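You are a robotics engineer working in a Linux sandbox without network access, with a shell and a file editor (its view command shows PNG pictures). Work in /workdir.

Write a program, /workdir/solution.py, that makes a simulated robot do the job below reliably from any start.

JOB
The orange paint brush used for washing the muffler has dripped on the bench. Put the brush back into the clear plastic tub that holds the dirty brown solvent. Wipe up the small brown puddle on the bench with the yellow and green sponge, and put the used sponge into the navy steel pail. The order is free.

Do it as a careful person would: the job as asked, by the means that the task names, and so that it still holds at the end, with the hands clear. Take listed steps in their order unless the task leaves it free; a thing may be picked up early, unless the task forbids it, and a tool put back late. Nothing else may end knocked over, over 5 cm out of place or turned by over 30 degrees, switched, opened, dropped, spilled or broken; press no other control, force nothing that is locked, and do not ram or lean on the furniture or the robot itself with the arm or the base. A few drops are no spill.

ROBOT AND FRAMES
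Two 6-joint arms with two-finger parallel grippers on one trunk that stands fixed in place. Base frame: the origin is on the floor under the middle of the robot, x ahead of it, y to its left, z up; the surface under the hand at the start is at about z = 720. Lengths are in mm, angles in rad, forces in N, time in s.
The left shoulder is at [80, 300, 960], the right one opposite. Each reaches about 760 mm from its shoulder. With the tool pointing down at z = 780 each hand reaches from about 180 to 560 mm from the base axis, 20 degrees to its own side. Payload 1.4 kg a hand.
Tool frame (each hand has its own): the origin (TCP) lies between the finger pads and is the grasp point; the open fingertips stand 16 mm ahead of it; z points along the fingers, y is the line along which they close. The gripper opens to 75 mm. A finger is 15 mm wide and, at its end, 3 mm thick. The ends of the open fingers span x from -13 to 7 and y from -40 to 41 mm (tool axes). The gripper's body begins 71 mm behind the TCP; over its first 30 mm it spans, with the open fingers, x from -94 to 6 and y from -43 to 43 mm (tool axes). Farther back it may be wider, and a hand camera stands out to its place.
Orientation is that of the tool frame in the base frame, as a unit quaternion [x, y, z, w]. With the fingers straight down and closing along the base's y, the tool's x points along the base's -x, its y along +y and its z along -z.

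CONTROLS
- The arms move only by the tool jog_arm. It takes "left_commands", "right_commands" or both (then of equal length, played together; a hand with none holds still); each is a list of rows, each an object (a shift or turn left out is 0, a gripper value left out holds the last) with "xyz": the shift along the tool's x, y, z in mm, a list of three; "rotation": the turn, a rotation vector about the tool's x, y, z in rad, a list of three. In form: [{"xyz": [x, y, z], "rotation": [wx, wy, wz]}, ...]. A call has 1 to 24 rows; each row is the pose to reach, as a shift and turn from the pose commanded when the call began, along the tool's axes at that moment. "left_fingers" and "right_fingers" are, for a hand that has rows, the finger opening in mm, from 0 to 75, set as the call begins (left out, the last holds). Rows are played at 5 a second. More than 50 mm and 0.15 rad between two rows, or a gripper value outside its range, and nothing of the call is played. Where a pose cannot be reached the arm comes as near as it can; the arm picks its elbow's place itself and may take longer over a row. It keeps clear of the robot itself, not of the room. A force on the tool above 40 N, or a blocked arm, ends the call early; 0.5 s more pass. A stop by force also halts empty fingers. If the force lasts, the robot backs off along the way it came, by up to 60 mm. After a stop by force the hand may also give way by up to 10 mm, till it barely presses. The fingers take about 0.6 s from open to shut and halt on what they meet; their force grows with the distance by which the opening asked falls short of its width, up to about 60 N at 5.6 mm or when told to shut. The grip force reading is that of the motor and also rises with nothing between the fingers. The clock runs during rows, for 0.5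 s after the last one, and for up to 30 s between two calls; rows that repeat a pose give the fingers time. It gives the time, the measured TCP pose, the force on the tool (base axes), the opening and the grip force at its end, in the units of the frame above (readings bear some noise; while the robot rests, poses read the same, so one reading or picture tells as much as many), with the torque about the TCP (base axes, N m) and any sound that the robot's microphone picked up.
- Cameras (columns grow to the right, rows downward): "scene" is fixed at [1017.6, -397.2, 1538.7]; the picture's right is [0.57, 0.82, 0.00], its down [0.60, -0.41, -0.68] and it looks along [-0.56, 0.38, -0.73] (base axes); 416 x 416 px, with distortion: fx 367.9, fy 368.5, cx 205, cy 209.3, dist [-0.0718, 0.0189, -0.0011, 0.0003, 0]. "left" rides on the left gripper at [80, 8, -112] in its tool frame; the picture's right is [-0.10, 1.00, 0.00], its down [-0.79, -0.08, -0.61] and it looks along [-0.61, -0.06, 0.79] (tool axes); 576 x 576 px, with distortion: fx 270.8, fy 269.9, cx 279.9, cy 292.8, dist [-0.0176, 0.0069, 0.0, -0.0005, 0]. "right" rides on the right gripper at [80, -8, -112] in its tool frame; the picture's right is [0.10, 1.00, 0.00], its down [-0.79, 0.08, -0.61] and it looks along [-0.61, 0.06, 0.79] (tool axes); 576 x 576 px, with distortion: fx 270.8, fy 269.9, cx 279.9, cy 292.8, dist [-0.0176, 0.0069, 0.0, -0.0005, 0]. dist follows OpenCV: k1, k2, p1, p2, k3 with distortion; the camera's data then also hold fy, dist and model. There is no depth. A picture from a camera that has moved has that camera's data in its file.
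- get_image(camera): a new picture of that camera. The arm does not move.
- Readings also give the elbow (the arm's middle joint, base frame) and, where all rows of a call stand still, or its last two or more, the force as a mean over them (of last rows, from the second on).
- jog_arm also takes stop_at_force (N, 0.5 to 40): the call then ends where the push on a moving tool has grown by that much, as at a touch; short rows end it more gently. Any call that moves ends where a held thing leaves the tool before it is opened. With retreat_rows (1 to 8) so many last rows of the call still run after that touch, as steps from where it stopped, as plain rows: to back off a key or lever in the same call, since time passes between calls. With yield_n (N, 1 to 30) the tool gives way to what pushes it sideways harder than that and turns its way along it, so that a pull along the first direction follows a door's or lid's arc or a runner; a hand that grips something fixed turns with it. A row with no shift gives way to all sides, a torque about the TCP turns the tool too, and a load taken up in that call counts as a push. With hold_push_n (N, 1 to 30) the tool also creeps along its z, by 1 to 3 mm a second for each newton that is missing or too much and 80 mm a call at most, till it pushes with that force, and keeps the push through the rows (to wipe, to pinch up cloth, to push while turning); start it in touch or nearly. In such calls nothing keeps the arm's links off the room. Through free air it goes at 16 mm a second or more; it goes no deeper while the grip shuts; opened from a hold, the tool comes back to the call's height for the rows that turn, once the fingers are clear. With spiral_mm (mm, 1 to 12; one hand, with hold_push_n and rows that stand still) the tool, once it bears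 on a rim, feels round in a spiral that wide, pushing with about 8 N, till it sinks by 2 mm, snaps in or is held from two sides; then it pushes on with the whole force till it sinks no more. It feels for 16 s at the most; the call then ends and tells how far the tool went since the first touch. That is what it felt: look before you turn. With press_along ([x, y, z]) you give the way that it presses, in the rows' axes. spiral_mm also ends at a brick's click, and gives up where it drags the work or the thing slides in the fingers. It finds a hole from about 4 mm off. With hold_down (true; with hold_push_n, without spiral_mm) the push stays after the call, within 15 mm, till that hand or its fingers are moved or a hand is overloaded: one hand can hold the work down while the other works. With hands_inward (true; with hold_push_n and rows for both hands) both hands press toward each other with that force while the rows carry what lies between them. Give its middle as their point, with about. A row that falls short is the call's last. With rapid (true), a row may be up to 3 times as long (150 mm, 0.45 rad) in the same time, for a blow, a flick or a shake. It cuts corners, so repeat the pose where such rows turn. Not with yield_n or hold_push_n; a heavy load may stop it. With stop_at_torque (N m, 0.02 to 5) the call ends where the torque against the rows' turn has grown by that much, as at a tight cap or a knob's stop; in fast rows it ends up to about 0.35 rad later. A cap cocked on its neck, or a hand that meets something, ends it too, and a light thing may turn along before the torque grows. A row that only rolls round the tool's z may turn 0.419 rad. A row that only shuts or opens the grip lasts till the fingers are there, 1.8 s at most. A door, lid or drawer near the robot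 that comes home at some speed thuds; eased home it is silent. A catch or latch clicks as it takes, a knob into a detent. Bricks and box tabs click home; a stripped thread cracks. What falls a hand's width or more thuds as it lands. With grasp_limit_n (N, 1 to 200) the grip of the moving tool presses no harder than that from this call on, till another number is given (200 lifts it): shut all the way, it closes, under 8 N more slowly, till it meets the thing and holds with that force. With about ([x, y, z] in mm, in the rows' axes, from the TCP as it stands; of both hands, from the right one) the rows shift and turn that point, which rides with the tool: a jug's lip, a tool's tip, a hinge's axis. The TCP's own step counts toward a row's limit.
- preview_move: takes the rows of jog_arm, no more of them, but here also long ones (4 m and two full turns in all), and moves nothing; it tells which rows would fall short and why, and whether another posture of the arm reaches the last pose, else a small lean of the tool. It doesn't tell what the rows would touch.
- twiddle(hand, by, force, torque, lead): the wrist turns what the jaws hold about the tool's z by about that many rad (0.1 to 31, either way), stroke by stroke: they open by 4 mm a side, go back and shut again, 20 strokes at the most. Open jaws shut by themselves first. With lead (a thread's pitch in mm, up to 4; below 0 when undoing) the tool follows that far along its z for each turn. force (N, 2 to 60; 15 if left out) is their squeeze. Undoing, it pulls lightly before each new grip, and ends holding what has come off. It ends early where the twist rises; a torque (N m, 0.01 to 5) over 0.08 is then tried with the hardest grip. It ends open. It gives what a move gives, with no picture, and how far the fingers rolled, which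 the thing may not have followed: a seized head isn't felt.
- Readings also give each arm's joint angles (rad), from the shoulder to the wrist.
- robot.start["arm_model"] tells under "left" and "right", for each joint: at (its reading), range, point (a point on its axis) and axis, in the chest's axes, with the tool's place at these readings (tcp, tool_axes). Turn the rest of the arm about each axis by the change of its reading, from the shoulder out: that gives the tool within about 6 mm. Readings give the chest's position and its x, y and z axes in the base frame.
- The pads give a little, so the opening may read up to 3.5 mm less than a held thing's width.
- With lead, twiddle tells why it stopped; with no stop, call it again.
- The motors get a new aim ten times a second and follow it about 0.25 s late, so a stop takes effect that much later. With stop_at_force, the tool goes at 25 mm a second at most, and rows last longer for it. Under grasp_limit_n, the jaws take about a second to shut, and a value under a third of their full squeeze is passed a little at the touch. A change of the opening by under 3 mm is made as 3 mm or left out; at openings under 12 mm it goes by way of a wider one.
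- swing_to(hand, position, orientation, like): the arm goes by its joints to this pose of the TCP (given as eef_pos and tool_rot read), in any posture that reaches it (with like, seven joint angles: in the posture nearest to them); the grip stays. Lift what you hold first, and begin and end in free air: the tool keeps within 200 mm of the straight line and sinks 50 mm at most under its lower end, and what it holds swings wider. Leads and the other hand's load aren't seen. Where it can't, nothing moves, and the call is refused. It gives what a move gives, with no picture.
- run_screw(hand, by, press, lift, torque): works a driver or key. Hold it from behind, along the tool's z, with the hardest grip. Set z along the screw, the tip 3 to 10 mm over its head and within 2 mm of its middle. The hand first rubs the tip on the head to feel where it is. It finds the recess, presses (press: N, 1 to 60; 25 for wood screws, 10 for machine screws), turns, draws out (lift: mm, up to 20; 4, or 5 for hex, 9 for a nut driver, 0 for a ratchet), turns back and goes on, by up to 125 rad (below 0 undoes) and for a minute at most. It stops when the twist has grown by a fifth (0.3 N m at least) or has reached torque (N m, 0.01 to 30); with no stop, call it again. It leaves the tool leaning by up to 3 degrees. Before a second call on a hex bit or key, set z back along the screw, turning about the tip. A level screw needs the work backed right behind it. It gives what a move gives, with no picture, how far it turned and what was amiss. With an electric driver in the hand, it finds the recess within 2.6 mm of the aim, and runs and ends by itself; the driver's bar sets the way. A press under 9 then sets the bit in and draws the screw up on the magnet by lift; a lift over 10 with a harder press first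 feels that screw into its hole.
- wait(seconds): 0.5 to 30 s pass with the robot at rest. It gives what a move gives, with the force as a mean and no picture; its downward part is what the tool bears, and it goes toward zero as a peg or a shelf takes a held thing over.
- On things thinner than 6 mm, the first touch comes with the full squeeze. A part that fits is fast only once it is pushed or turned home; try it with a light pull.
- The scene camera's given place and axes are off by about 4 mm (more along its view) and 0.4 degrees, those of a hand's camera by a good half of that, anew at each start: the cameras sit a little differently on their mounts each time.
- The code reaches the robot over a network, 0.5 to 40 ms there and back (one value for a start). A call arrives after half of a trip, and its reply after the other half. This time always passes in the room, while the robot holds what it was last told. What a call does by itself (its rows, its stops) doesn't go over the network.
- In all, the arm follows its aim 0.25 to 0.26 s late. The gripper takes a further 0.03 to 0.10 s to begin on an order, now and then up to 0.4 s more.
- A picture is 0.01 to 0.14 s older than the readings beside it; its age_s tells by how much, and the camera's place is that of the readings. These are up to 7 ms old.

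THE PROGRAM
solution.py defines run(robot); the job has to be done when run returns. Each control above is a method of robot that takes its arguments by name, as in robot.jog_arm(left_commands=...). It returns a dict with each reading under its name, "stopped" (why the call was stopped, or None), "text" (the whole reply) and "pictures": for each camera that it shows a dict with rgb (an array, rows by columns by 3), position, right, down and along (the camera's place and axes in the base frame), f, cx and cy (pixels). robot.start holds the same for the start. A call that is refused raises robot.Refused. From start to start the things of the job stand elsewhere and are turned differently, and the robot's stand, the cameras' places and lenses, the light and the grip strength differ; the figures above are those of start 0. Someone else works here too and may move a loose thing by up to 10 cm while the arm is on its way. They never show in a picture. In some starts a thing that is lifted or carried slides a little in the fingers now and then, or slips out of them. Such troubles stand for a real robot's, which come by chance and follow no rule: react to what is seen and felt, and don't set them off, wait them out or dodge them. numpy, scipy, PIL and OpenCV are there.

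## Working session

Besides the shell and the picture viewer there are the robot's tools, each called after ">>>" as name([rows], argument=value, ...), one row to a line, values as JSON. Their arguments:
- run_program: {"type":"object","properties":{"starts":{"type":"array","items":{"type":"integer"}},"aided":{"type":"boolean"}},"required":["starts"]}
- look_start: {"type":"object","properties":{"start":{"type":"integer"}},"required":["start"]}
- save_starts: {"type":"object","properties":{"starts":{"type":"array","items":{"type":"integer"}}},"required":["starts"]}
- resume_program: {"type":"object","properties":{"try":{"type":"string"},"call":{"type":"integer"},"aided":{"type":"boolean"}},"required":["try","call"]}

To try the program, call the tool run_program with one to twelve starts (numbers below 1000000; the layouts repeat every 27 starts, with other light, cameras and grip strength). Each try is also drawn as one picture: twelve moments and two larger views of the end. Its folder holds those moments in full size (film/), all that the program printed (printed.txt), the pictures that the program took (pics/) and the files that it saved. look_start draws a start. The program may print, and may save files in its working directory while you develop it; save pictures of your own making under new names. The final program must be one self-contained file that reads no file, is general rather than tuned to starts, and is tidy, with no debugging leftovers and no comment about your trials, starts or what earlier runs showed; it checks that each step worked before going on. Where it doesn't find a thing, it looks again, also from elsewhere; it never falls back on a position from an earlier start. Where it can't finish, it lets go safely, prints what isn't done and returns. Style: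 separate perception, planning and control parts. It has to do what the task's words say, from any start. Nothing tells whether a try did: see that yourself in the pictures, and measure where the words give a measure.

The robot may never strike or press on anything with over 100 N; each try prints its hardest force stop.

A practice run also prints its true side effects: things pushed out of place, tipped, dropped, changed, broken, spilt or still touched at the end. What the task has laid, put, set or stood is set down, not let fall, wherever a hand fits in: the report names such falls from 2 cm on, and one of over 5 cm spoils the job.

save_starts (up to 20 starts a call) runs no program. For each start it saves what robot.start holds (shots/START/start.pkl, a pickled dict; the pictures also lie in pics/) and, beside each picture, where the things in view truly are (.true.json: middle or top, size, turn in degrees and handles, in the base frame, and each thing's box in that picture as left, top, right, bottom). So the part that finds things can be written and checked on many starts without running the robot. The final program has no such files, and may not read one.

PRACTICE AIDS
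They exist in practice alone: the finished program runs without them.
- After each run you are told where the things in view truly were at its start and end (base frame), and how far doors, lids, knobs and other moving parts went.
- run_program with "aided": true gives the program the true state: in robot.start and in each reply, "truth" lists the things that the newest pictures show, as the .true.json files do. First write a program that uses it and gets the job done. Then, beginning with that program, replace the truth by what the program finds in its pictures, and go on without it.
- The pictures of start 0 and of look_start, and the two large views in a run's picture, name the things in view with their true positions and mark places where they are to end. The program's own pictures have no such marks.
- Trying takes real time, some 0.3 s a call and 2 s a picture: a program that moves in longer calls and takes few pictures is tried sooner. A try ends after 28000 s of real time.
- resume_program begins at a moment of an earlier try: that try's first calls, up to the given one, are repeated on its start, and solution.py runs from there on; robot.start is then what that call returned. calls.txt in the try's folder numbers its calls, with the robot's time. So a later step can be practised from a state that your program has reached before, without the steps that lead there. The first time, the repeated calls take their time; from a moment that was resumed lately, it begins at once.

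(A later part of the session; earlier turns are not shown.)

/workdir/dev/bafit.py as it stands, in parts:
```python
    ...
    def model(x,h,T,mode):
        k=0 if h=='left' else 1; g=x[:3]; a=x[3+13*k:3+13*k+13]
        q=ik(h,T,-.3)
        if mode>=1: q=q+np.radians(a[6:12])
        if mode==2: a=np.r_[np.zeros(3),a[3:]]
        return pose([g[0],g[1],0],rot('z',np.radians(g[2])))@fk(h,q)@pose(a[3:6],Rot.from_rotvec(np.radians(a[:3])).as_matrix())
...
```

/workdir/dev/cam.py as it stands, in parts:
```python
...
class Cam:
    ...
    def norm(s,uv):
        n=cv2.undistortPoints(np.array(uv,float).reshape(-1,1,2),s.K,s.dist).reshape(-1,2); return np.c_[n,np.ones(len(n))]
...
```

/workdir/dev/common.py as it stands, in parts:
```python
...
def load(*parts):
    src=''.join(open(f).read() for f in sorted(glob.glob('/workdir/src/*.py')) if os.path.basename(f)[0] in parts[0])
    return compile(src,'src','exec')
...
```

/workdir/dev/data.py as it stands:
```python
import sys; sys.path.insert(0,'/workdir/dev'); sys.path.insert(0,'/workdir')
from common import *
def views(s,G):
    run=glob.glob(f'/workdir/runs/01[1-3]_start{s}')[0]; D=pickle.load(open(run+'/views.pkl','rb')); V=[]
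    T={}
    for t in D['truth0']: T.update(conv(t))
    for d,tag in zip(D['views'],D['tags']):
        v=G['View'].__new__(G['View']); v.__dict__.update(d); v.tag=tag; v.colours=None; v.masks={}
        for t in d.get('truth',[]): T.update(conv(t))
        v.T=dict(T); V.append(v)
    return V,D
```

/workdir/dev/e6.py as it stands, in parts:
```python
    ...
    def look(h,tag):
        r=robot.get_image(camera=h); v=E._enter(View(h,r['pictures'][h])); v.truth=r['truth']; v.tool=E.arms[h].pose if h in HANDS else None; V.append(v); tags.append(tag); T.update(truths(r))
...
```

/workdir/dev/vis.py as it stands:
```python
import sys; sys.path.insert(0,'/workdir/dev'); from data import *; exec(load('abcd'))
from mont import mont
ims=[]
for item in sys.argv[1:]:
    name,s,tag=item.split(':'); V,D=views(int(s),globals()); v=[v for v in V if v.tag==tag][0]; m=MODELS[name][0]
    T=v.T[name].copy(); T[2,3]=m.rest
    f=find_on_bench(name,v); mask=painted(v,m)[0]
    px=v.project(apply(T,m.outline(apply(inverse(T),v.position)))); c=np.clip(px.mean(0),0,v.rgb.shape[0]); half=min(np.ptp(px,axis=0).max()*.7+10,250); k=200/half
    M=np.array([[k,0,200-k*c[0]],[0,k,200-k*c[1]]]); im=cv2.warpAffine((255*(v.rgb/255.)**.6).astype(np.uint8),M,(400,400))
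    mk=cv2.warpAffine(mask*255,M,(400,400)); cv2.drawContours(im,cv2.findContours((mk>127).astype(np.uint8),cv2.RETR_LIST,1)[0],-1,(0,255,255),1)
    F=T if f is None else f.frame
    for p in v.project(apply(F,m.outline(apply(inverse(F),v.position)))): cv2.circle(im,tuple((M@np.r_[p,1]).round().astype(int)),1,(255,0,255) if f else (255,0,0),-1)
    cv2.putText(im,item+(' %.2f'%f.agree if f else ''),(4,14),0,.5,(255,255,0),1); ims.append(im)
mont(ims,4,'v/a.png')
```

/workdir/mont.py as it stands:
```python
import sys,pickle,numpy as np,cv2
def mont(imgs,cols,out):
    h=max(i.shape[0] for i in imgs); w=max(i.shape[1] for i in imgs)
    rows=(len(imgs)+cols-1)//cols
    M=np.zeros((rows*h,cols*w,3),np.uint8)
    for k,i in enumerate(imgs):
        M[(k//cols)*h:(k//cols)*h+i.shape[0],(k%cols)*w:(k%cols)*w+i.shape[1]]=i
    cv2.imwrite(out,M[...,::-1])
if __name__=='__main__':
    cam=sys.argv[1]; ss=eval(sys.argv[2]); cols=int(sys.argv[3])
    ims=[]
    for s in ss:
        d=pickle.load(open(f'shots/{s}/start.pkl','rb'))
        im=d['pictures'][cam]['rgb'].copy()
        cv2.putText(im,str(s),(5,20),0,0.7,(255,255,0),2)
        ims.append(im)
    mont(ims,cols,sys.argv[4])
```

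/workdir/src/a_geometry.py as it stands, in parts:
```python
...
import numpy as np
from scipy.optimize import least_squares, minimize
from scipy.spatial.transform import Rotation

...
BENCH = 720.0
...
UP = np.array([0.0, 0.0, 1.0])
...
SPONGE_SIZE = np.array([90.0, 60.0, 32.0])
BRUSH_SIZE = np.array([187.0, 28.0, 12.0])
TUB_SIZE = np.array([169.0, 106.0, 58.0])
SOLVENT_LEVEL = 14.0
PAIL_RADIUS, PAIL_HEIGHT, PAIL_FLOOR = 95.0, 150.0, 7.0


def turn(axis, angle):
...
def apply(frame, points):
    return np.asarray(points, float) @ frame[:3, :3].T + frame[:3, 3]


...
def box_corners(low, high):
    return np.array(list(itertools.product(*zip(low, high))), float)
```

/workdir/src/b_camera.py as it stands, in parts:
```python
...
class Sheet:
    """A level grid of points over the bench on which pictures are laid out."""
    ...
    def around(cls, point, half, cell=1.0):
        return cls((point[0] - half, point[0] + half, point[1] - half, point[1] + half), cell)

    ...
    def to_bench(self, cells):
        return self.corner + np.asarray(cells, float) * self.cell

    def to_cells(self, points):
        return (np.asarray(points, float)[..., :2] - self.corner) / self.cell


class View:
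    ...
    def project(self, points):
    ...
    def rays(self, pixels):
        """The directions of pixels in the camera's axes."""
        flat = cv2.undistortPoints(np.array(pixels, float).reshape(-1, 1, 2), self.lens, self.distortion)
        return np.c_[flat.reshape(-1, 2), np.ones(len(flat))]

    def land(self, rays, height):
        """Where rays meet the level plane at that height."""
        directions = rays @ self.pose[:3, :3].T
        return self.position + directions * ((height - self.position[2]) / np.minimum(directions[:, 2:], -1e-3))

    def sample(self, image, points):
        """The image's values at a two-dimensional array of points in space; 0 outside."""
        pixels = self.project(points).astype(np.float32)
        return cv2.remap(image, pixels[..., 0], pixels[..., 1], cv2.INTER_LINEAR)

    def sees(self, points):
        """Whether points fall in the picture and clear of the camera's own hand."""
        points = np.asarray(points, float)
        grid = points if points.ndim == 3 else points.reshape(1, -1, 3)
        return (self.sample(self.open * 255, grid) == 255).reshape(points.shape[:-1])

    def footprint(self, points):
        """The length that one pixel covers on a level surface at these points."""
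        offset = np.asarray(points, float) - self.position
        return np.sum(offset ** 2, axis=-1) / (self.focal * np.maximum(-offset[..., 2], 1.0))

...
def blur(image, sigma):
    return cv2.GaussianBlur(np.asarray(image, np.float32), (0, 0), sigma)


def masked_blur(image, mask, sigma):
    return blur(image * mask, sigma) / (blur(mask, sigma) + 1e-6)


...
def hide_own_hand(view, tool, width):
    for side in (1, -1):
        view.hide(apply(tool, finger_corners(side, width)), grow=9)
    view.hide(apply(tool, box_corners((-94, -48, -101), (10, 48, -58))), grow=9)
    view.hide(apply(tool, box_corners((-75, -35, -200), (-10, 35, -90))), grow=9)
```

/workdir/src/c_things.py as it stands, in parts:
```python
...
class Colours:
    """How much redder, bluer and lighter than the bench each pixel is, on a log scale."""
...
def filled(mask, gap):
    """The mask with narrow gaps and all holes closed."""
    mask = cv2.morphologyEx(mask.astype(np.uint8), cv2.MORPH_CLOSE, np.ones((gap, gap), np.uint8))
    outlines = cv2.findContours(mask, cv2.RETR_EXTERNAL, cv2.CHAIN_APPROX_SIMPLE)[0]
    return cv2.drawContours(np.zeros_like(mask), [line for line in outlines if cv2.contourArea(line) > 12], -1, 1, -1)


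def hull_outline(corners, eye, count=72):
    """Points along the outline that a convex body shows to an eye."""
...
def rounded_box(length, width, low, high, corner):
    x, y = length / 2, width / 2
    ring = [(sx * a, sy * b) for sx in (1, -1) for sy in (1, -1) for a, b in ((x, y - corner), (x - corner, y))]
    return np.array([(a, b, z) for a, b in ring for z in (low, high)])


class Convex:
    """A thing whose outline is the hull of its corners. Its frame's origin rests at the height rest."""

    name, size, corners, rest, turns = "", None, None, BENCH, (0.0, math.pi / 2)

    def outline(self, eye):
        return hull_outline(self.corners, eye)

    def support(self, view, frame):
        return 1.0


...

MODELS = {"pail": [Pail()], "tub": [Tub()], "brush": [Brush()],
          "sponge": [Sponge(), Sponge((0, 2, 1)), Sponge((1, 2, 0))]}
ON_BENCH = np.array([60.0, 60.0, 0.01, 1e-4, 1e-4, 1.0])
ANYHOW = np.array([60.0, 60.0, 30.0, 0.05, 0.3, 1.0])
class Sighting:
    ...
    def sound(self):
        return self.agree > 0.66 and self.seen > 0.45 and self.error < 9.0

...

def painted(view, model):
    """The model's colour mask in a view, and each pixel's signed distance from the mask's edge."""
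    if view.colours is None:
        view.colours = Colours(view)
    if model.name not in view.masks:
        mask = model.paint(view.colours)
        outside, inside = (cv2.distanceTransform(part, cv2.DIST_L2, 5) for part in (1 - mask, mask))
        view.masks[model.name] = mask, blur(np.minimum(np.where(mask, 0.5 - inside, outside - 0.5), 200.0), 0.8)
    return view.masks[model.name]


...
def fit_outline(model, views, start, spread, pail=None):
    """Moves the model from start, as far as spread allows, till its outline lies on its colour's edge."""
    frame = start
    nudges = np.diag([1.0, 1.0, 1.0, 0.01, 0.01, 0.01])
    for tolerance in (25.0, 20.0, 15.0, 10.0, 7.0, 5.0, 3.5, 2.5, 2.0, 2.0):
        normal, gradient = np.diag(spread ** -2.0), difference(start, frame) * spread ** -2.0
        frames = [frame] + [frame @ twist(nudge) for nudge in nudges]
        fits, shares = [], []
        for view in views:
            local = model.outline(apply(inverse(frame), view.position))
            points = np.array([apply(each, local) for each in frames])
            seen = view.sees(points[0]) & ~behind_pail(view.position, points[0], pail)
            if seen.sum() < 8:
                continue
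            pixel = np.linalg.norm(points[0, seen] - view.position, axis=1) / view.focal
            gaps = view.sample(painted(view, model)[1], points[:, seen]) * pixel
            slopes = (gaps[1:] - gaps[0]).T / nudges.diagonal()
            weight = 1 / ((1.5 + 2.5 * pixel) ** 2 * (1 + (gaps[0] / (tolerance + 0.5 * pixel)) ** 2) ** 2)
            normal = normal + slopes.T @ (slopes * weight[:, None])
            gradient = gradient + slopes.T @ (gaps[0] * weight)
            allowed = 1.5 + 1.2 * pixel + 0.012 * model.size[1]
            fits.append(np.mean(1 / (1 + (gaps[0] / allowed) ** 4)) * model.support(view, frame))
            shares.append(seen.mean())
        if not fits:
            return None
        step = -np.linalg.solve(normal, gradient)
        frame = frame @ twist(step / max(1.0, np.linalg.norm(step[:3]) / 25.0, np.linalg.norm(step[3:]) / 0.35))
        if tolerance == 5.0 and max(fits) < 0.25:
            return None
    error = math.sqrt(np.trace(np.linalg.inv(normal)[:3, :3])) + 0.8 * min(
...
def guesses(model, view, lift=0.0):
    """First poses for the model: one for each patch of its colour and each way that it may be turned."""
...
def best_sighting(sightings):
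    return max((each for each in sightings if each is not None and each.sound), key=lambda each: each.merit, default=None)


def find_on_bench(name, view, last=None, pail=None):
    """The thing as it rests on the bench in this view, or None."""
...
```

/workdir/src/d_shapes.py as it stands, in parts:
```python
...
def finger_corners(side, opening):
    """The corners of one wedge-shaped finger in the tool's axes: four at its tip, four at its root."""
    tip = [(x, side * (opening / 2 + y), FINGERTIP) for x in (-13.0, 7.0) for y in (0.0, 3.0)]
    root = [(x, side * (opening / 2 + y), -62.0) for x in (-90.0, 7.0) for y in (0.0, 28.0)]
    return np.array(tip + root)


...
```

View /workdir/v/a.png

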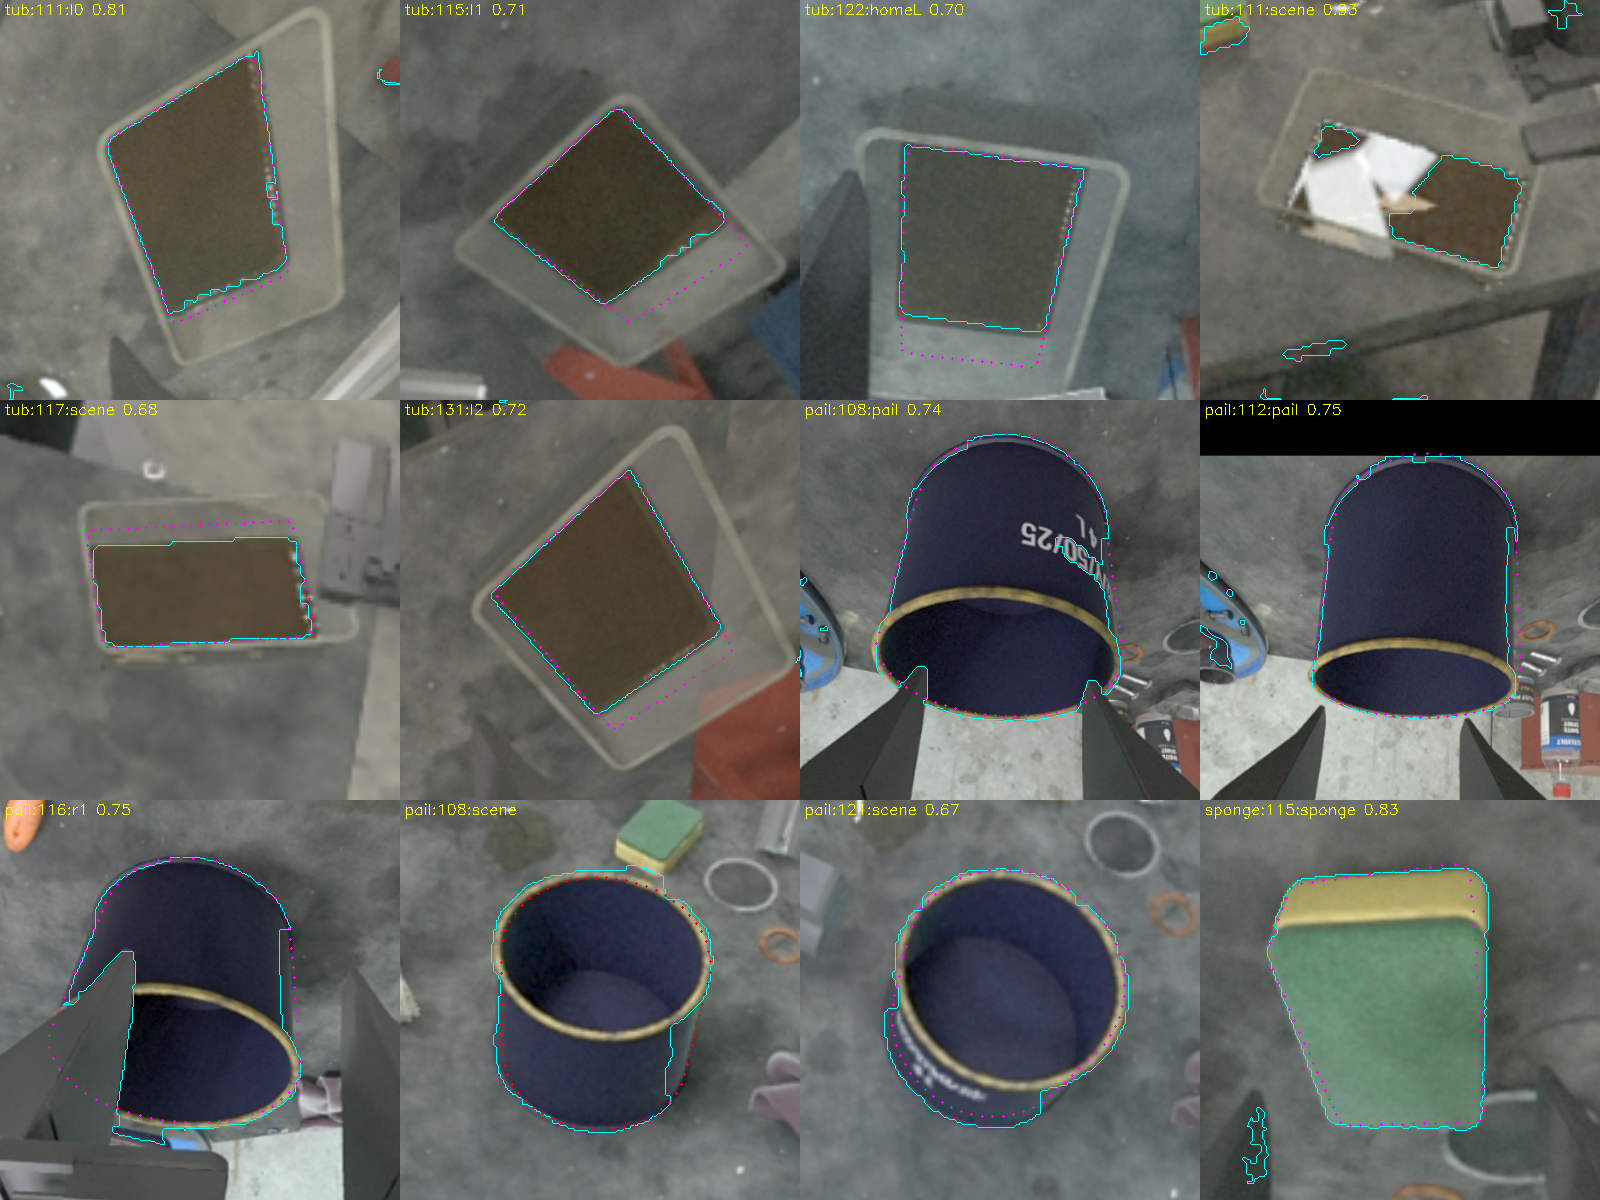

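```bash
cd /workdir && python3 - <<'EOF'
p='/workdir/src/c_things.py'; s=open(p).read()
a=s.index("class Convex:"); b=s.index("MODELS = ")
s=s[:a]+'''class Model:
    """A thing's look. Its frame's origin rests at the height rest; turns are the ways that its patch may lie."""

    name, size, corners, rest, turns = "", None, None, BENCH, (0.0, math.pi / 2)

    def outline(self, eye):
        return hull_outline(self.corners, eye)

    @staticmethod
    def edge_distance(mask, colours):
        """Each pixel's signed distance from the edge on which the outline is to lie."""
        outside, inside = (cv2.distanceTransform(part, cv2.DIST_L2, 5) for part in (1 - mask, mask))
        return np.where(mask, 1.0 - inside, outside)

    def support(self, view, frame, outline):
        """How well the model's colour fills its outline."""
        inner = np.vstack([outline * share + outline.mean(axis=0) * (1 - share) for share in (0.4, 0.8)])
        seen = view.sees(inner)
        filling = view.sample(painted(view, self)[0], inner[None])[0] > 0
        return min(1.0, 0.25 + (np.sum(filling & seen) + 0.5) / (np.sum(seen) + 1.0))


class Sponge(Model):
    name = "sponge"

    def __init__(self, order=(0, 1, 2)):
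        self.size = SPONGE_SIZE[list(order)]
        self.rest = BENCH + self.size[2] / 2
        self.corners = rounded_box(*self.size[:2], -self.size[2] / 2, self.size[2] / 2, 2.0)

    @staticmethod
    def paint(colours):
        green = (colours.red < -0.13) & (colours.blue < -0.08)
        yellow = (colours.red < 0.3) & (colours.blue < -0.3) & (colours.light > -0.2)
        return filled(green | yellow, 3)


class Tub(Model):
    """The clear tub shows by as much of the solvent as is seen through its opening."""

    name, size = "tub", TUB_SIZE
    SURFACE, MOUTH = np.array([74.0, 43.0]), np.array([81.0, 49.5])
    corners = rounded_box(*2 * SURFACE, SOLVENT_LEVEL - 1.0, SOLVENT_LEVEL, 2.0)

    @staticmethod
    def paint(colours):
        brown = blur(1.5 * colours.red - 2.0 * colours.blue - 0.6 * colours.light, 0.8) > 0.6
        return filled(brown & (colours.blue < -0.08) & (colours.red < 0.42) & (colours.red > -0.05)
                      & (colours.light < -0.1), 5)

    def outline(self, eye):
        parts = []
        levels = (self.SURFACE, SOLVENT_LEVEL), (self.MOUTH, TUB_SIZE[2] - 2.0)
        for (halves, height), (other, other_height) in (levels, levels[::-1]):
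            ring = hull_outline(rounded_box(*2 * halves, height, height, 2.0), np.array([0.0, 0.0, 1000.0]))
            crossing = ring + (eye - ring) * (other_height - height) / max(eye[2] - height, 1.0)
            parts.append(ring[np.all(np.abs(crossing[:, :2]) < other, axis=1)])
        return np.vstack(parts)


class Pail(Model):
    """The navy pail is placed by its yellow rim."""

    name, size, turns = "pail", np.array([2 * PAIL_RADIUS, 2 * PAIL_RADIUS, PAIL_HEIGHT]), (0.0,)
    RING = np.array([(math.cos(angle), math.sin(angle), 0.0) for angle in np.arange(60) * math.pi / 30])
    corners = np.vstack([RING * PAIL_RADIUS, RING * PAIL_RADIUS + UP * PAIL_HEIGHT])

    @staticmethod
    def paint(colours):
        red, blue = blur(colours.red, 1.0), blur(colours.blue, 1.0)
        navy = (blue > 0.15) & (np.abs(red) < 0.2) & (colours.light < -0.3) | (colours.light < -1.25) & (blue > 0.03)
        return filled(cv2.morphologyEx(navy.astype(np.uint8), cv2.MORPH_OPEN, np.ones((3, 3), np.uint8)), 11)

    @staticmethod
    def edge_distance(mask, colours):
        rim = (colours.blue < -0.12) & (colours.red > -0.02) & (colours.red < 0.35) & (colours.light > -0.5)
        rim = rim.astype(np.uint8) & cv2.dilate(mask, np.ones((25, 25), np.uint8))
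        depth = blur(cv2.distanceTransform(rim, cv2.DIST_L2, 5), 0.8)
        ridge = rim & (depth > 0.75 * cv2.dilate(depth, np.ones((5, 5), np.uint8)))
        return cv2.distanceTransform(1 - ridge, cv2.DIST_L2, 5)

    def outline(self, eye):
        return self.RING * (PAIL_RADIUS - 3.0) + UP * (PAIL_HEIGHT - 3.0)


class Brush(Model):
    """The brush shows by its orange handle. Its x axis points to the bristles."""

    name, size, rest, turns = "brush", BRUSH_SIZE, BENCH + BRUSH_SIZE[2] / 2, (0.0, math.pi)
    STATIONS = np.linspace(-92.0, 18.0, 28)
    HALF_WIDTHS = np.interp(STATIONS, (-94, -86, -72, -58, -40, -20, -5, 2, 10, 18),
                            (2.5, 7.5, 11.0, 11.5, 10.0, 7.3, 7.0, 9.0, 13.5, 14.5))
    corners = box_corners((-94, -11, -4), (20, 11, 4))

    @staticmethod
    def paint(colours):
        return filled((colours.red > 0.3) & (colours.blue < -0.12) & (colours.light > 0.0), 3)

    def outline(self, eye):
        normal = np.array([-eye[2], eye[1]])
        halves = np.c_[self.HALF_WIDTHS, np.minimum(self.HALF_WIDTHS, 5.5)]
        edge = halves ** 2 * normal / np.linalg.norm(halves * normal, axis=1)[:, None]
        ends = [(x, share * width, 0.0) for x, width in ((-94.0, 1.5), (20.5, 8.0)) for share in np.linspace(-1, 1, 6)]
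        return np.vstack([np.c_[self.STATIONS, edge], np.c_[self.STATIONS, -edge], ends])

    def support(self, view, frame, outline):
        """The pale ferrule and bristles must lie at the handle's broad end."""
        head = apply(frame, [(x, y, 3.0) for x in range(28, 70, 6) for y in (-6, 0, 6)])
        seen = view.sees(head)
        pale = view.sample(view.colours.light, head[None])[0] > 0.15
        return super().support(view, frame, outline) * (0.6 + 0.4 * (np.sum(pale & seen) + 0.7) / (np.sum(seen) + 1.0))


'''+s[b:]
s=s.replace('''        outside, inside = (cv2.distanceTransform(part, cv2.DIST_L2, 5) for part in (1 - mask, mask))
        view.masks[model.name] = mask, blur(np.minimum(np.where(mask, 0.5 - inside, outside - 0.5), 200.0), 0.8)
''','''        view.masks[model.name] = mask, blur(np.minimum(model.edge_distance(mask, view.colours), 200.0), 0.7)
''')
s=s.replace("model.support(view, frame))","model.support(view, frame, points[0]))")
s=s.replace('''            points = np.array([apply(each, local) for each in frames])
''','''            if len(local) < 20:
                continue
            points = np.array([apply(each, local) for each in frames])
''')
s=s.replace("self.agree > 0.66 and self.seen > 0.45 and self.error < 9.0","self.agree > 0.72 and self.seen > 0.6 and self.error < 8.0")
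open(p,'w').write(s)
EOF
export OMP_NUM_THREADS=1; (python3 dev/tdet.py "range(108,135)" pail,tub > /tmp/o1 2>&1 &  python3 dev/tdet.py "range(108,135)" brush,sponge > /tmp/o2 2>&1; wait); tail -30 /tmp/o1; tail -30 /tmp/o2
```

```text
109 pail NONE
115 pail NONE
116 pail NONE
117 pail NONE
pail scene n20 d0.5/3.7 a0.0 ag0.86 | pail n15 d5.1/7.4 a0.0 ag0.96 | scene2 n19 d0.4/1.9 a0.0 ag0.85 | abs n23 d6.8/15.1 a0.0 ag3.00 | r1 n2 d2.7/3.7 a0.0 ag0.90
tub homeL n24 d1.6/3.6 a3.0 ag0.95 | l0 n27 d1.6/2.6 a1.6 ag0.99 | l1 n26 d1.0/2.4 a1.3 ag0.97 | l2 n27 d1.0/1.8 a3.5 ag0.97 | tub n27 d1.8/3.3 a1.3 ag1.00 | r2 n17 d1.7/5.5 a3.6 ag0.86 | abs n27 d5.8/16.8 a0.0 ag6.00 | scene n13 d3.1/8.9 a2.8 ag0.93 | scene2 n11 d3.7/8.7 a2.5 ag0.93 | pail n1 d1.4/1.4 a1.8 ag0.92 | sponge n1 d3.2/3.2 a1.1 ag0.90
time per 0.016940290019625708
  odd 110 sponge pail [-2.8 20.2] 89 agree 0.73 seen 0.64 err 4.6 0
  odd 124 sponge l0 [-24.5  15.3] 88 agree 0.74 seen 0.65 err 3.5 2
  odd 125 brush tub [ 0.7 -9.6] 1 agree 0.99 seen 0.74 err 6.0 0
  odd 126 brush sponge [-1.2 -9.9] 1 agree 0.80 seen 0.76 err 8.0 0
  odd 131 brush sponge [-5.8 -9.2] 0 agree 0.94 seen 1.00 err 6.0 0
brush scene n15 d3.9/7.0 a1.7 ag0.98 | homeR n23 d1.6/2.8 a1.4 ag0.98 | l2 n25 d3.0/6.0 a1.4 ag0.96 | r0 n22 d1.1/3.1 a1.1 ag0.99 | r1 n25 d1.4/3.2 a1.5 ag0.99 | r2 n23 d0.7/2.4 a1.2 ag0.98 | brush n25 d0.9/2.9 a1.3 ag0.98 | scene2 n15 d4.3/7.1 a1.6 ag0.98 | abs n27 d6.0/13.5 a0.0 ag7.00 | pail n5 d1.3/3.8 a0.9 ag0.98 | l1 n3 d1.3/2.0 a1.2 ag0.87 | l0 n2 d2.7/2.9 a1.0 ag0.93 | tub n2 d6.3/9.6 a1.0 ag0.98 | sponge n2 d10.4/10.9 a1.4 ag0.87
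sponge scene n26 d1.7/5.0 a6.7 ag0.97 | homeR n13 d0.5/2.0 a2.2 ag0.99 | l0 n7 d1.2/28.8 a88.2 ag0.96 | l1 n25 d0.7/2.9 a1.7 ag0.97 | sponge n27 d0.8/2.7 a3.0 ag0.91 | r1 n23 d0.8/3.1 a2.9 ag0.95 | pail n24 d0.8/20.4 a88.5 ag0.95 | scene2 n25 d1.9/5.0 a6.9 ag0.98 | abs n27 d6.0/15.4 a0.0 ag7.00 | l2 n9 d1.6/2.9 a2.5 ag0.97 | tub n8 d1.6/8.7 a1.8 ag0.93 | r2 n10 d1.7/3.2 a3.0 ag0.99 | brush n2 d1.7/1.9 a2.5 ag0.93
time per 0.021375839672391376
```

```bash
cd /workdir && cat >> dev/vis.py <<'EOF'
EOF
sed -i 's/mk=cv2.warpAffine(mask\*255,M,(400,400))/mask=mask if name!="pail" else ((painted(v,m)[1]<1)|(mask>0)\&(np.indices(mask.shape).sum(0)%1==1)).astype(np.uint8); mk=cv2.warpAffine(mask*255,M,(400,400))/' dev/vis.py; OMP_NUM_THREADS=1 python3 dev/vis.py pail:109:pail pail:109:scene pail:115:pail pail:115:scene pail:116:pail pail:116:r1 pail:117:pail pail:112:pail; cat > /tmp/t.py <<'EOF'
import sys; sys.path.insert(0,'/workdir/dev'); from data import *; exec(load('abcd'))
m=MODELS['pail'][0]
for s in (109,115,116,117,112,108):
    V,D=views(s,globals())
    for v in V:
        if v.tag in('pail','scene','r1','l1'):
            f=fit_outline(m,[v],v.T['pail'],ON_BENCH); print(s,v.tag,len(guesses(m,v)),None if f is None else '%.2f %.2f %.1f %s sup %.2f'%(f.agree,f.seen,f.error,(f.place-v.T['pail'][:3,3]).round(),m.support(v,f.frame,apply(f.frame,m.outline(None)))))
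EOF
python3 /tmp/t.py
```

```text
109 scene 1 0.87 1.00 9.4 [-9. -0.  0.] sup 1.00
109 l1 1 1.00 0.45 6.0 [-7.  7.  0.] sup 1.00
109 r1 1 1.00 0.27 7.2 [-10.   7.   0.] sup 1.00
109 pail 1 0.90 0.43 5.5 [-13.   2.   0.] sup 1.00
115 scene 1 0.92 1.00 8.0 [ 1. -3.  0.] sup 1.00
115 l1 1 0.97 0.38 11.0 [ 2. -1. -0.] sup 1.00
115 r1 1 1.00 0.37 9.4 [ 1. -0. -0.] sup 1.00
115 pail 1 0.90 0.30 6.5 [-4. -0.  0.] sup 1.00
116 scene 1 0.90 1.00 7.9 [ -4. -14.   0.] sup 1.00
116 l1 1 1.00 0.38 7.6 [ -2. -12.  -0.] sup 1.00
116 r1 1 1.00 0.42 6.8 [ -4. -11.  -0.] sup 1.00
116 pail 1 0.90 0.42 4.4 [ -9. -17.   0.] sup 1.00
117 scene 1 0.81 1.00 9.1 [ 4. -0.  0.] sup 1.00
117 l1 1 1.00 0.35 8.1 [ 5.  4. -0.] sup 1.00
117 r1 1 1.00 0.37 7.5 [ 3.  4. -0.] sup 1.00
117 pail 1 1.00 0.17 24.7 [-2.  0.  0.] sup 1.00
112 scene 1 0.84 1.00 6.2 [ 6. 10.  0.] sup 1.00
112 l1 1 1.00 0.40 11.8 [ 6. 16. -0.] sup 1.00
112 r1 1 None
112 pail 1 1.00 0.90 4.6 [ 2. 16.  0.] sup 1.00
108 scene 1 0.90 1.00 6.8 [-4. -1.  0.] sup 1.00
108 l1 1 0.99 0.47 8.9 [-3.  3.  0.] sup 1.00
108 r1 1 1.00 0.27 18.2 [-5. -3. -0.] sup 1.00
108 pail 1 0.95 0.73 4.1 [-8. -1.  0.] sup 1.00
```

View /workdir/v/a.png

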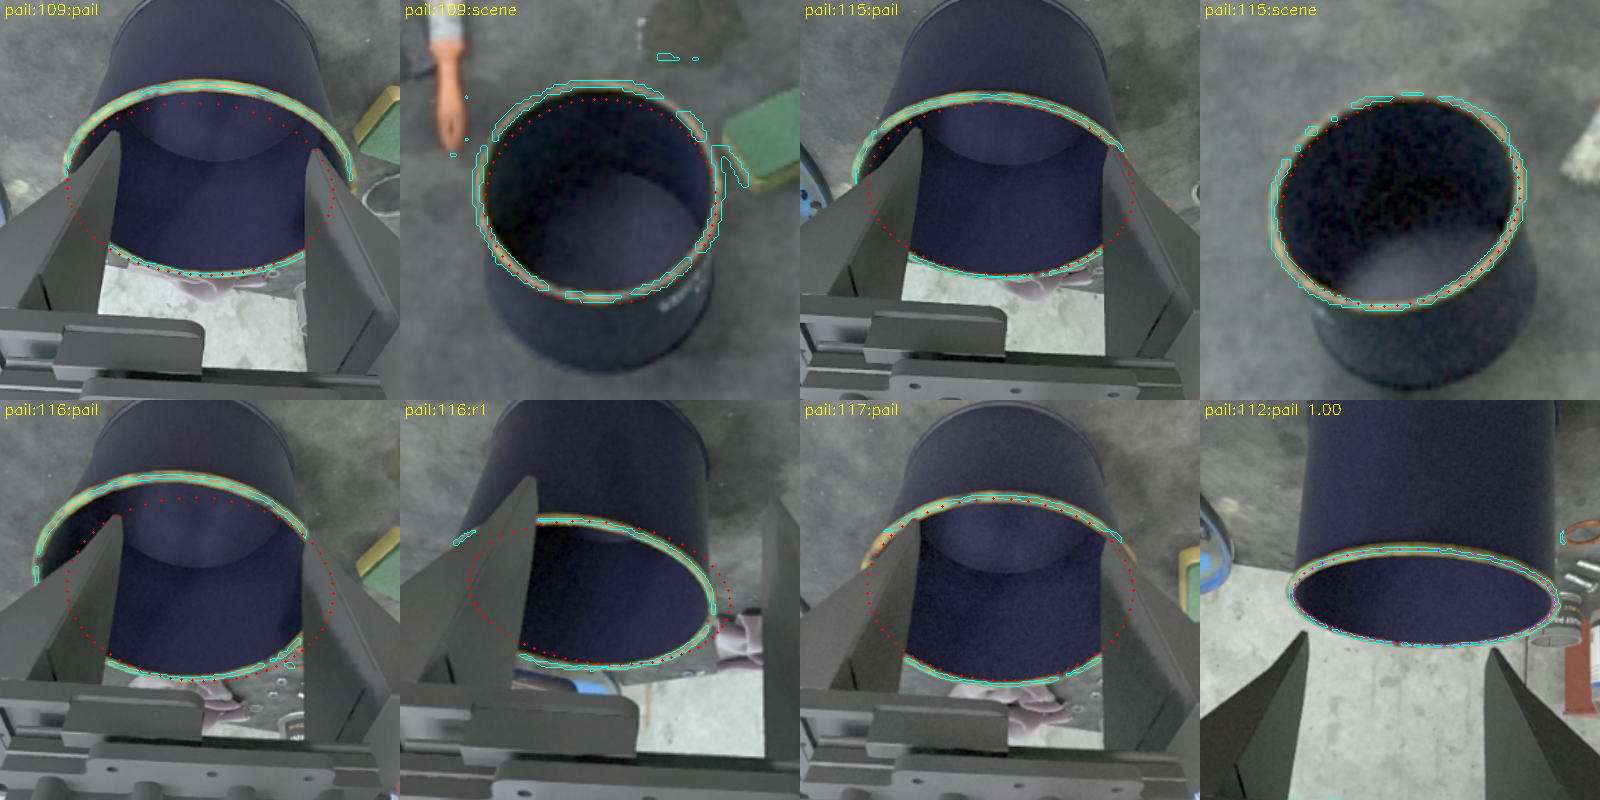

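```bash
cd /workdir && python3 - <<'EOF'
p='/workdir/src/c_things.py'; s=open(p).read()
a=s.index("    @staticmethod\n    def edge_distance(mask, colours):\n        rim"); b=s.index("class Brush")
s=s[:a]+'''    @staticmethod
    def edged(mask, colours):
        rim = (colours.blue < -0.1) & (colours.red > -0.02) & (colours.red < 0.35) & (colours.light > -0.5)
        return rim.astype(np.uint8) & cv2.dilate(mask, np.ones((25, 25), np.uint8))

    def outline(self, eye):
        middle = self.RING * RIM_RADIUS + UP * (PAIL_HEIGHT - RIM_BEAD)
        across = np.cross(np.cross(UP, self.RING), middle - eye)
        across *= RIM_BEAD / np.linalg.norm(across, axis=1)[:, None]
        return np.vstack([middle + across, middle - across])


'''+s[b:]
a=s.index("    @staticmethod\n    def edge_distance(mask, colours):\n        \"\"\""); b=s.index("    def support(self, view, frame, outline):\n        \"\"\"How")
s=s[:a]+'''    @staticmethod
    def edged(mask, colours):
        """The mask on whose edge the outline is to lie."""
        return mask

'''+s[b:]
s=s.replace('''        view.masks[model.name] = mask, blur(np.minimum(model.edge_distance(mask, view.colours), 200.0), 0.7)
''','''        edged = model.edged(mask, view.colours)
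        outside, inside = (cv2.distanceTransform(part, cv2.DIST_L2, 5) for part in (1 - edged, edged))
        view.masks[model.name] = mask, blur(np.minimum(np.where(edged, 1.0 - inside, outside), 200.0), 0.6)
''')
open(p,'w').write(s)
p='/workdir/src/a_geometry.py'; s=open(p).read()
s=s.replace("PAIL_FLOOR = 95.0, 150.0, 7.0\n","PAIL_FLOOR = 95.0, 150.0, 7.0\nRIM_RADIUS, RIM_BEAD = 95.0, 3.0\n")
open(p,'w').write(s)
EOF
cat > /tmp/t.py <<'EOF'
import sys; sys.path.insert(0,'/workdir/dev'); from data import *; exec(load('abcd'))
from mont import mont
m=MODELS['pail'][0]; out=[]
for s in range(108,135,2):
    V,D=views(s,globals()); W=[v for v in V if v.tag in('pail','scene','r1','l1','r0','r2','l2') and np.allclose(v.T['pail'],V[0].T['pail'])]
    pts=[]
    for v in W:
        f=painted(v,m)[1]; T=v.T['pail']; 
        px=np.argwhere((f<=0)&(v.open>0))[:,::-1]
        if len(px)<20: continue
        r=v.rays(px); p=v.land(r,868); k=np.abs(np.linalg.norm(p[:,:2]-T[:2,3],axis=1)-95)<25
        if k.sum()>20: pts.append((v,r[k][::k.sum()//150+1]))
    def res(x): return np.concatenate([(np.linalg.norm(v.land(r,x[2])[:,:2]-x[:2],axis=1)-x[3]) for v,r in pts])
    o=least_squares(res,[*T[:2,3],868,95],loss='cauchy',f_scale=2); out.append(o.x[2:])
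print(np.round(out,1).T,np.median(out,0))
V,D=views(117,globals()); ims=[]
for tag in ('pail','sponge'):
    v=[v for v in V if v.tag==tag][0]; im=(255*(v.rgb/255.)**.6).astype(np.uint8).copy(); cv2.drawContours(im,cv2.findContours(v.open,cv2.RETR_LIST,1)[0],-1,(255,0,255),1)
    for sd in (1,-1):
        for p in v.project(apply(v.tool,finger_corners(sd,75))): cv2.circle(im,tuple(p.round().astype(int)),3,(255,255,0),-1)
    for p in v.project(apply(v.tool,box_corners((-94,-43,-101),(6,43,-71)))): cv2.circle(im,tuple(p.round().astype(int)),3,(0,255,255),-1)
    ims.append(im)
mont(ims,2,'v/a.png')
EOF
OMP_NUM_THREADS=1 python3 /tmp/t.py
```

```text
[[868.7 868.5 868.7 868.8 869.2 868.9 868.7 869.  868.9 868.6 868.9 868.6
  869.3 868.4]
 [ 95.8  95.4  95.3  95.9  96.   95.6  96.1  96.   95.6  95.7  95.9  95.4
   95.6  95.3]] [868.73754518  95.66706634]
```

View /workdir/v/a.png

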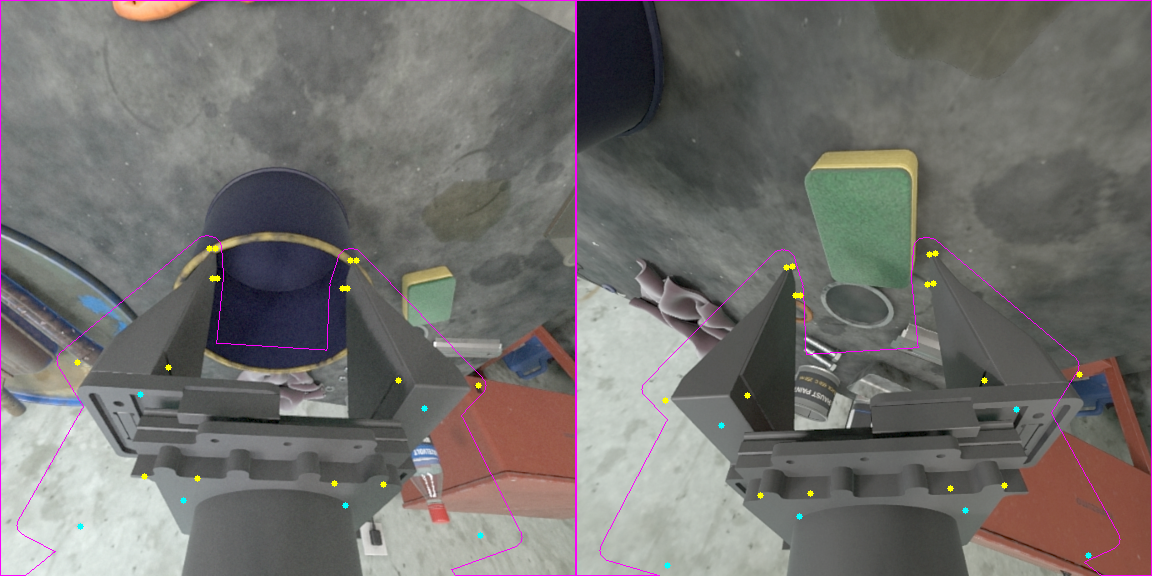

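```bash
cd /workdir && python3 - <<'EOF'
p='/workdir/src/a_geometry.py'; s=open(p).read()
s=s.replace("RIM_RADIUS, RIM_BEAD = 95.0, 3.0\n","RIM_BEAD = 3.2\n")
open(p,'w').write(s)
p='/workdir/src/c_things.py'; s=open(p).read()
s=s.replace("self.RING * RIM_RADIUS + UP * (PAIL_HEIGHT - RIM_BEAD)","self.RING * (PAIL_RADIUS + 0.6) + UP * (PAIL_HEIGHT - 1.3)")
s=s.replace('''    name, size, corners, rest, turns = "", None, None, BENCH, (0.0, math.pi / 2)
''','''    name, size, corners, rest, turns = "", None, None, BENCH, (0.0, math.pi / 2)
    least_seen = 0.68
''')
s=s.replace('''PAIL_HEIGHT]), (0.0,)
''','''PAIL_HEIGHT]), (0.0,)
    least_seen = 0.33
''')
s=s.replace("self.agree > 0.72 and self.seen > 0.6 and self.error < 8.0","self.agree > 0.76 and self.seen > self.model.least_seen and self.error < 9.0")
s+='''def find_anyhow(name, views, starts=()):
    """The thing in any place and slant, from several views at once, or None."""
    model = MODELS[name][0]
    starts = list(starts) + [start for view in views[:2] for lift in (0.0, 45.0) for start in guesses(model, view, lift)]
    return best_sighting(fit_outline(model, views, start, ANYHOW) for start in starts)


def brown_stain(views, sheet, things):
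    """How much browner than the bench each cell of the sheet is in most views, and in how many it shows."""
    points, layers = sheet.points(BENCH), []
    for view in views:
        covered = np.zeros_like(view.open)
        for thing in things:
            corners = thing.model.corners if thing.model.name == "pail" else box_corners(-thing.size / 2, thing.size / 2)
            corners = apply(thing.frame, corners + (UP * TUB_SIZE[2] / 2 if thing.model.name == "tub" else 0.0))
            cv2.fillConvexPoly(covered, cv2.convexHull(view.project(corners).astype(np.int32)), 255)
        colours = colours_of(view)
        usable = (view.sees(points) & (view.footprint(points) < 4.5) & (view.sample(colours.light, points) < 0.45)
                  & (view.sample(cv2.dilate(covered, np.ones((7, 7), np.uint8)), points) == 0))
        brown = -view.sample(colours.blue, points) * (np.abs(view.sample(colours.red, points) - 0.03) < 0.14)
        layers.append(np.where(usable, masked_blur(brown, usable, 2.0 / sheet.cell), np.nan))
    layers = np.sort(layers, axis=0)
    counts = np.sum(~np.isnan(layers), axis=0)
    middle = [np.take_along_axis(layers, np.maximum(index, 0)[None], axis=0)[0] for index in ((counts - 1) // 2, counts // 2)]
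    return np.nan_to_num(np.mean(middle, axis=0)), counts


def find_puddle(views, things, bench):
    """Points all over the largest brown patch on the bench, or None."""
    sheet = Sheet(cell=2.0)
    brown, counts = brown_stain(views, sheet, things)
    on_bench = bench.margin(sheet.points(BENCH).reshape(-1, 3)).reshape(brown.shape) > -5.0
    mask = cv2.morphologyEx(((brown > STAINED) & (counts >= 2) & on_bench).astype(np.uint8),
                            cv2.MORPH_OPEN, np.ones((4, 4), np.uint8))
    count, labels = cv2.connectedComponents(filled(mask, 5))
    patches = [sheet.to_bench(np.argwhere(labels == label)[:, ::-1]) for label in range(1, count)]
    patches = [patch for patch in patches if len(patch) * sheet.cell ** 2 > 1200.0 and np.ptp(patch, axis=0).max() < 220.0]
    return max(patches, key=len, default=None)


class BenchOutline:
    """The part of the bench top that the pictures prove: the hull of the marks that lie in its plane."""

    def __init__(self, calibration):
        marks = [np.array([[420.0, 0.0], [440.0, 20.0], [440.0, -20.0]])]
        for a, b, rays_a, rays_b in calibration.pairs:
            first, second = calibration.views[a], calibration.views[b]
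            here, there = first.land(rays_a, BENCH)[:, :2], second.land(rays_b, BENCH)[:, :2]
            if np.linalg.norm(first.position - second.position) > 60.0:
                marks.append(here[np.linalg.norm(here - there, axis=1) < 2.5])
        self.sides = ConvexHull(np.vstack(marks)).equations

    def margin(self, points):
        """How far points lie inside the outline."""
        return -np.max(points[:, :2] @ self.sides[:, :2].T + self.sides[:, 2], axis=1)


'''
s=s.replace('''def painted(view, model):
    """The model's colour mask in a view, and each pixel's signed distance from the mask's edge."""
    if view.colours is None:
        view.colours = Colours(view)
    if model.name not in view.masks:
        mask = model.paint(view.colours)
''','''def colours_of(view):
    if view.colours is None:
        view.colours = Colours(view)
    return view.colours


def painted(view, model):
    """The model's colour mask in a view, and each pixel's signed distance from the mask's edge."""
    if model.name not in view.masks:
        mask = model.paint(colours_of(view))
''')
s=s.replace("ON_BENCH = np","STAINED = 0.07\nON_BENCH = np")
open(p,'w').write(s)
p='/workdir/src/a_geometry.py'; s=open(p).read()
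s=s.replace("from scipy.optimize import least_squares, minimize\n","from scipy.spatial import ConvexHull\n")
open(p,'w').write(s)
p='/workdir/src/b_camera.py'; s=open(p).read()
s=s.replace("finger_corners(side, width)), grow=9)","finger_corners(side, width)), grow=6)").replace("box_corners((-94, -48, -101), (10, 48, -58))), grow=9)","box_corners((-94, -46, -101), (6, 46, -65))), grow=7)")
open(p,'w').write(s)
p='/workdir/dev/data.py'; s=open(p).read()
s=s.replace("        v.T=dict(T)","        if v.camera!='scene' and 'finger_corners' in G: v.open[:]=1; G['hide_own_hand'](v,v.given@G['inverse'](mounts.setdefault(v.camera,G['inverse'](G['tool_pose'](v.camera,v.joints))@v.given)),75)\n        v.T=dict(T)").replace("    T={}\n","    T={}; mounts={}\n")
open(p,'w').write(s)
EOF
cat > dev/tpud.py <<'EOF'
import sys; sys.path.insert(0,'/workdir/dev'); from data import *; exec(load('abcd'))
from mont import mont
ims=[]
for s in range(108,135):
    V,D=views(s,globals())
    class C: pass
    C.views=[V[i] for i in D['cal']]; C.pairs=D['pairs']
    W=[v for v in V if v.tag in('scene','homeL','homeR','l0','l1','l2','r0','r1','r2')]
    things=[]
    for n in MODELS:
        F=[find_on_bench(n,v) for v in W]; F=[f for f in F if f]; things.append(min(F,key=lambda f:f.error))
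    t=time.time(); B=BenchOutline(C); P=find_puddle(W,things,B); t=time.time()-t
    c=[t for t in D['truth0'] if 'shield' in t['name']]; c=np.array(c[0]['centre'][:2])-(252,203) if c else np.zeros(2)
    xs=np.arange(200,450.); e=[xs[B.margin(np.c_[xs,np.full(250,y)])>0][:1] for y in (-250,-100,0,100)]
    print(s,None if P is None else (len(P)*4,(P.mean(0)-c).round(),np.ptp(P,axis=0)),'edge',np.concatenate(e)-(c[0]-163),'%.1f'%t)
    sh=Sheet.around(c,100,1.0); b,n=brown_stain(W,sh,things); im=np.repeat(np.clip(80+b*900,0,255).astype(np.uint8)[...,None],3,2); im[n<2]=(0,0,90)
    if P is not None: cv2.polylines(im,[cv2.convexHull(sh.to_cells(P).astype(np.int32))],True,(255,0,0),1)
    ims.append(im)
mont(ims,7,'v/a.png')
EOF
export OMP_NUM_THREADS=1; (python3 dev/tdet.py "range(108,135)" pail,sponge > /tmp/o1 2>&1 &  python3 dev/tpud.py > /tmp/o2 2>&1; wait); tail -30 /tmp/o1; tail -30 /tmp/o2
```

```text
  odd 117 pail r2 [-2.8 -9. ] 0 agree 0.82 seen 0.34 err 4.6 0
  odd 120 pail l1 [-3.9 -9.3] 0 agree 0.77 seen 0.57 err 5.5 0
pail scene n27 d0.3/1.3 a0.0 ag1.00 | homeL n5 d2.0/2.4 a0.0 ag0.96 | l1 n20 d0.6/10.1 a0.0 ag0.99 | r1 n23 d0.8/1.6 a0.0 ag0.99 | pail n26 d0.5/5.5 a0.0 ag0.99 | scene2 n27 d0.4/1.3 a0.0 ag1.00 | abs n27 d7.6/15.6 a0.0 ag5.00 | r0 n6 d4.7/6.4 a0.0 ag0.88 | r2 n2 d8.7/9.4 a0.0 ag0.79 | l2 n1 d0.7/0.7 a0.0 ag0.99
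sponge scene n24 d1.9/4.5 a6.1 ag0.98 | l1 n24 d0.6/2.0 a6.3 ag0.96 | sponge n27 d0.7/2.8 a3.0 ag0.91 | r1 n24 d0.6/2.8 a2.9 ag0.95 | pail n19 d0.6/1.9 a2.5 ag0.96 | scene2 n24 d2.1/4.5 a6.1 ag0.98 | abs n27 d6.0/15.4 a0.0 ag7.00 | homeR n11 d0.8/2.0 a2.3 ag0.99 | l0 n6 d1.1/4.8 a2.7 ag0.96 | l2 n9 d0.8/2.8 a2.4 ag0.96 | tub n6 d1.5/2.8 a2.0 ag0.93 | r0 n11 d0.7/1.3 a2.5 ag0.96 | r2 n14 d0.9/2.8 a2.3 ag0.99 | homeL n1 d0.2/0.2 a1.5 ag0.92
time per 0.02185580433991851
108 (7184, array([4., 3.]), array([ 90., 102.])) edge [  6.  -6. -14.  -6.] 0.5
109 (6964, array([-2.,  4.]), array([ 90., 100.])) edge [14. -1. -5.  1.] 0.2
110 (6392, array([16.,  3.]), array([86., 96.])) edge [22. 14. 10.  9.] 0.2
111 (6344, array([9., 6.]), array([86., 96.])) edge [17. 11. 10.  8.] 0.3
112 (6900, array([10., 14.]), array([ 88., 100.])) edge [20. 16. 13. 11.] 0.3
113 (6512, array([22., -6.]), array([88., 98.])) edge [26. 24. 29. 34.] 0.2
114 (6920, array([8., 3.]), array([ 88., 102.])) edge [16. 10.  6.  3.] 0.3
115 (6840, array([10., -1.]), array([ 86., 102.])) edge [33. 17. 10. 14.] 0.3
116 (6960, array([  7., -11.]), array([ 90., 102.])) edge [-2.  1.  4.  7.] 0.3
117 (7020, array([10.,  3.]), array([ 90., 102.])) edge [10. 11. 12. 13.] 0.2
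118 (6936, array([11.,  3.]), array([ 88., 100.])) edge [16. 12. 11. 11.] 0.2
119 (7116, array([1., 2.]), array([ 88., 104.])) edge [17. -1. -3.  2.] 0.2
120 (7008, array([14., -5.]), array([ 88., 102.])) edge [18. 18. 22. 26.] 0.3
121 (6820, array([5., 4.]), array([ 88., 100.])) edge [6. 5. 4. 4.] 0.3
122 (7004, array([18., -5.]), array([ 90., 102.])) edge [20. 15. 18. 21.] 0.3
123 (7000, array([9., 6.]), array([ 90., 100.])) edge [17. 10.  9.  8.] 0.3
124 (7036, array([13.,  6.]), array([ 88., 102.])) edge [24.  7. 12. 19.] 0.3
125 (6956, array([9., 6.]), array([ 88., 100.])) edge [27. 18. 14. 10.] 0.2
126 (6560, array([10.,  4.]), array([86., 98.])) edge [23. 15. 11. 12.] 0.2
127 (6888, array([2., 0.]), array([ 88., 102.])) edge [2. 3. 3. 4.] 0.3
128 (6916, array([ 4., -5.]), array([ 88., 102.])) edge [2. 5. 7. 9.] 0.2
129 (6484, array([ 6., -1.]), array([86., 98.])) edge [9. 8. 7. 6.] 0.2
130 (7124, array([12.,  5.]), array([ 88., 104.])) edge [24. 16. 14. 13.] 0.2
131 (6356, array([4., 3.]), array([86., 98.])) edge [16.  8.  6.  3.] 0.2
132 (6540, array([17., -4.]), array([88., 98.])) edge [36. 24. 20. 19.] 0.3
133 (7080, array([4., 9.]), array([ 90., 102.])) edge [11.  8.  7.  5.] 0.2
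134 (6548, array([7., 3.]), array([88., 96.])) edge [ 9.  8.  9. 10.] 0.2
```

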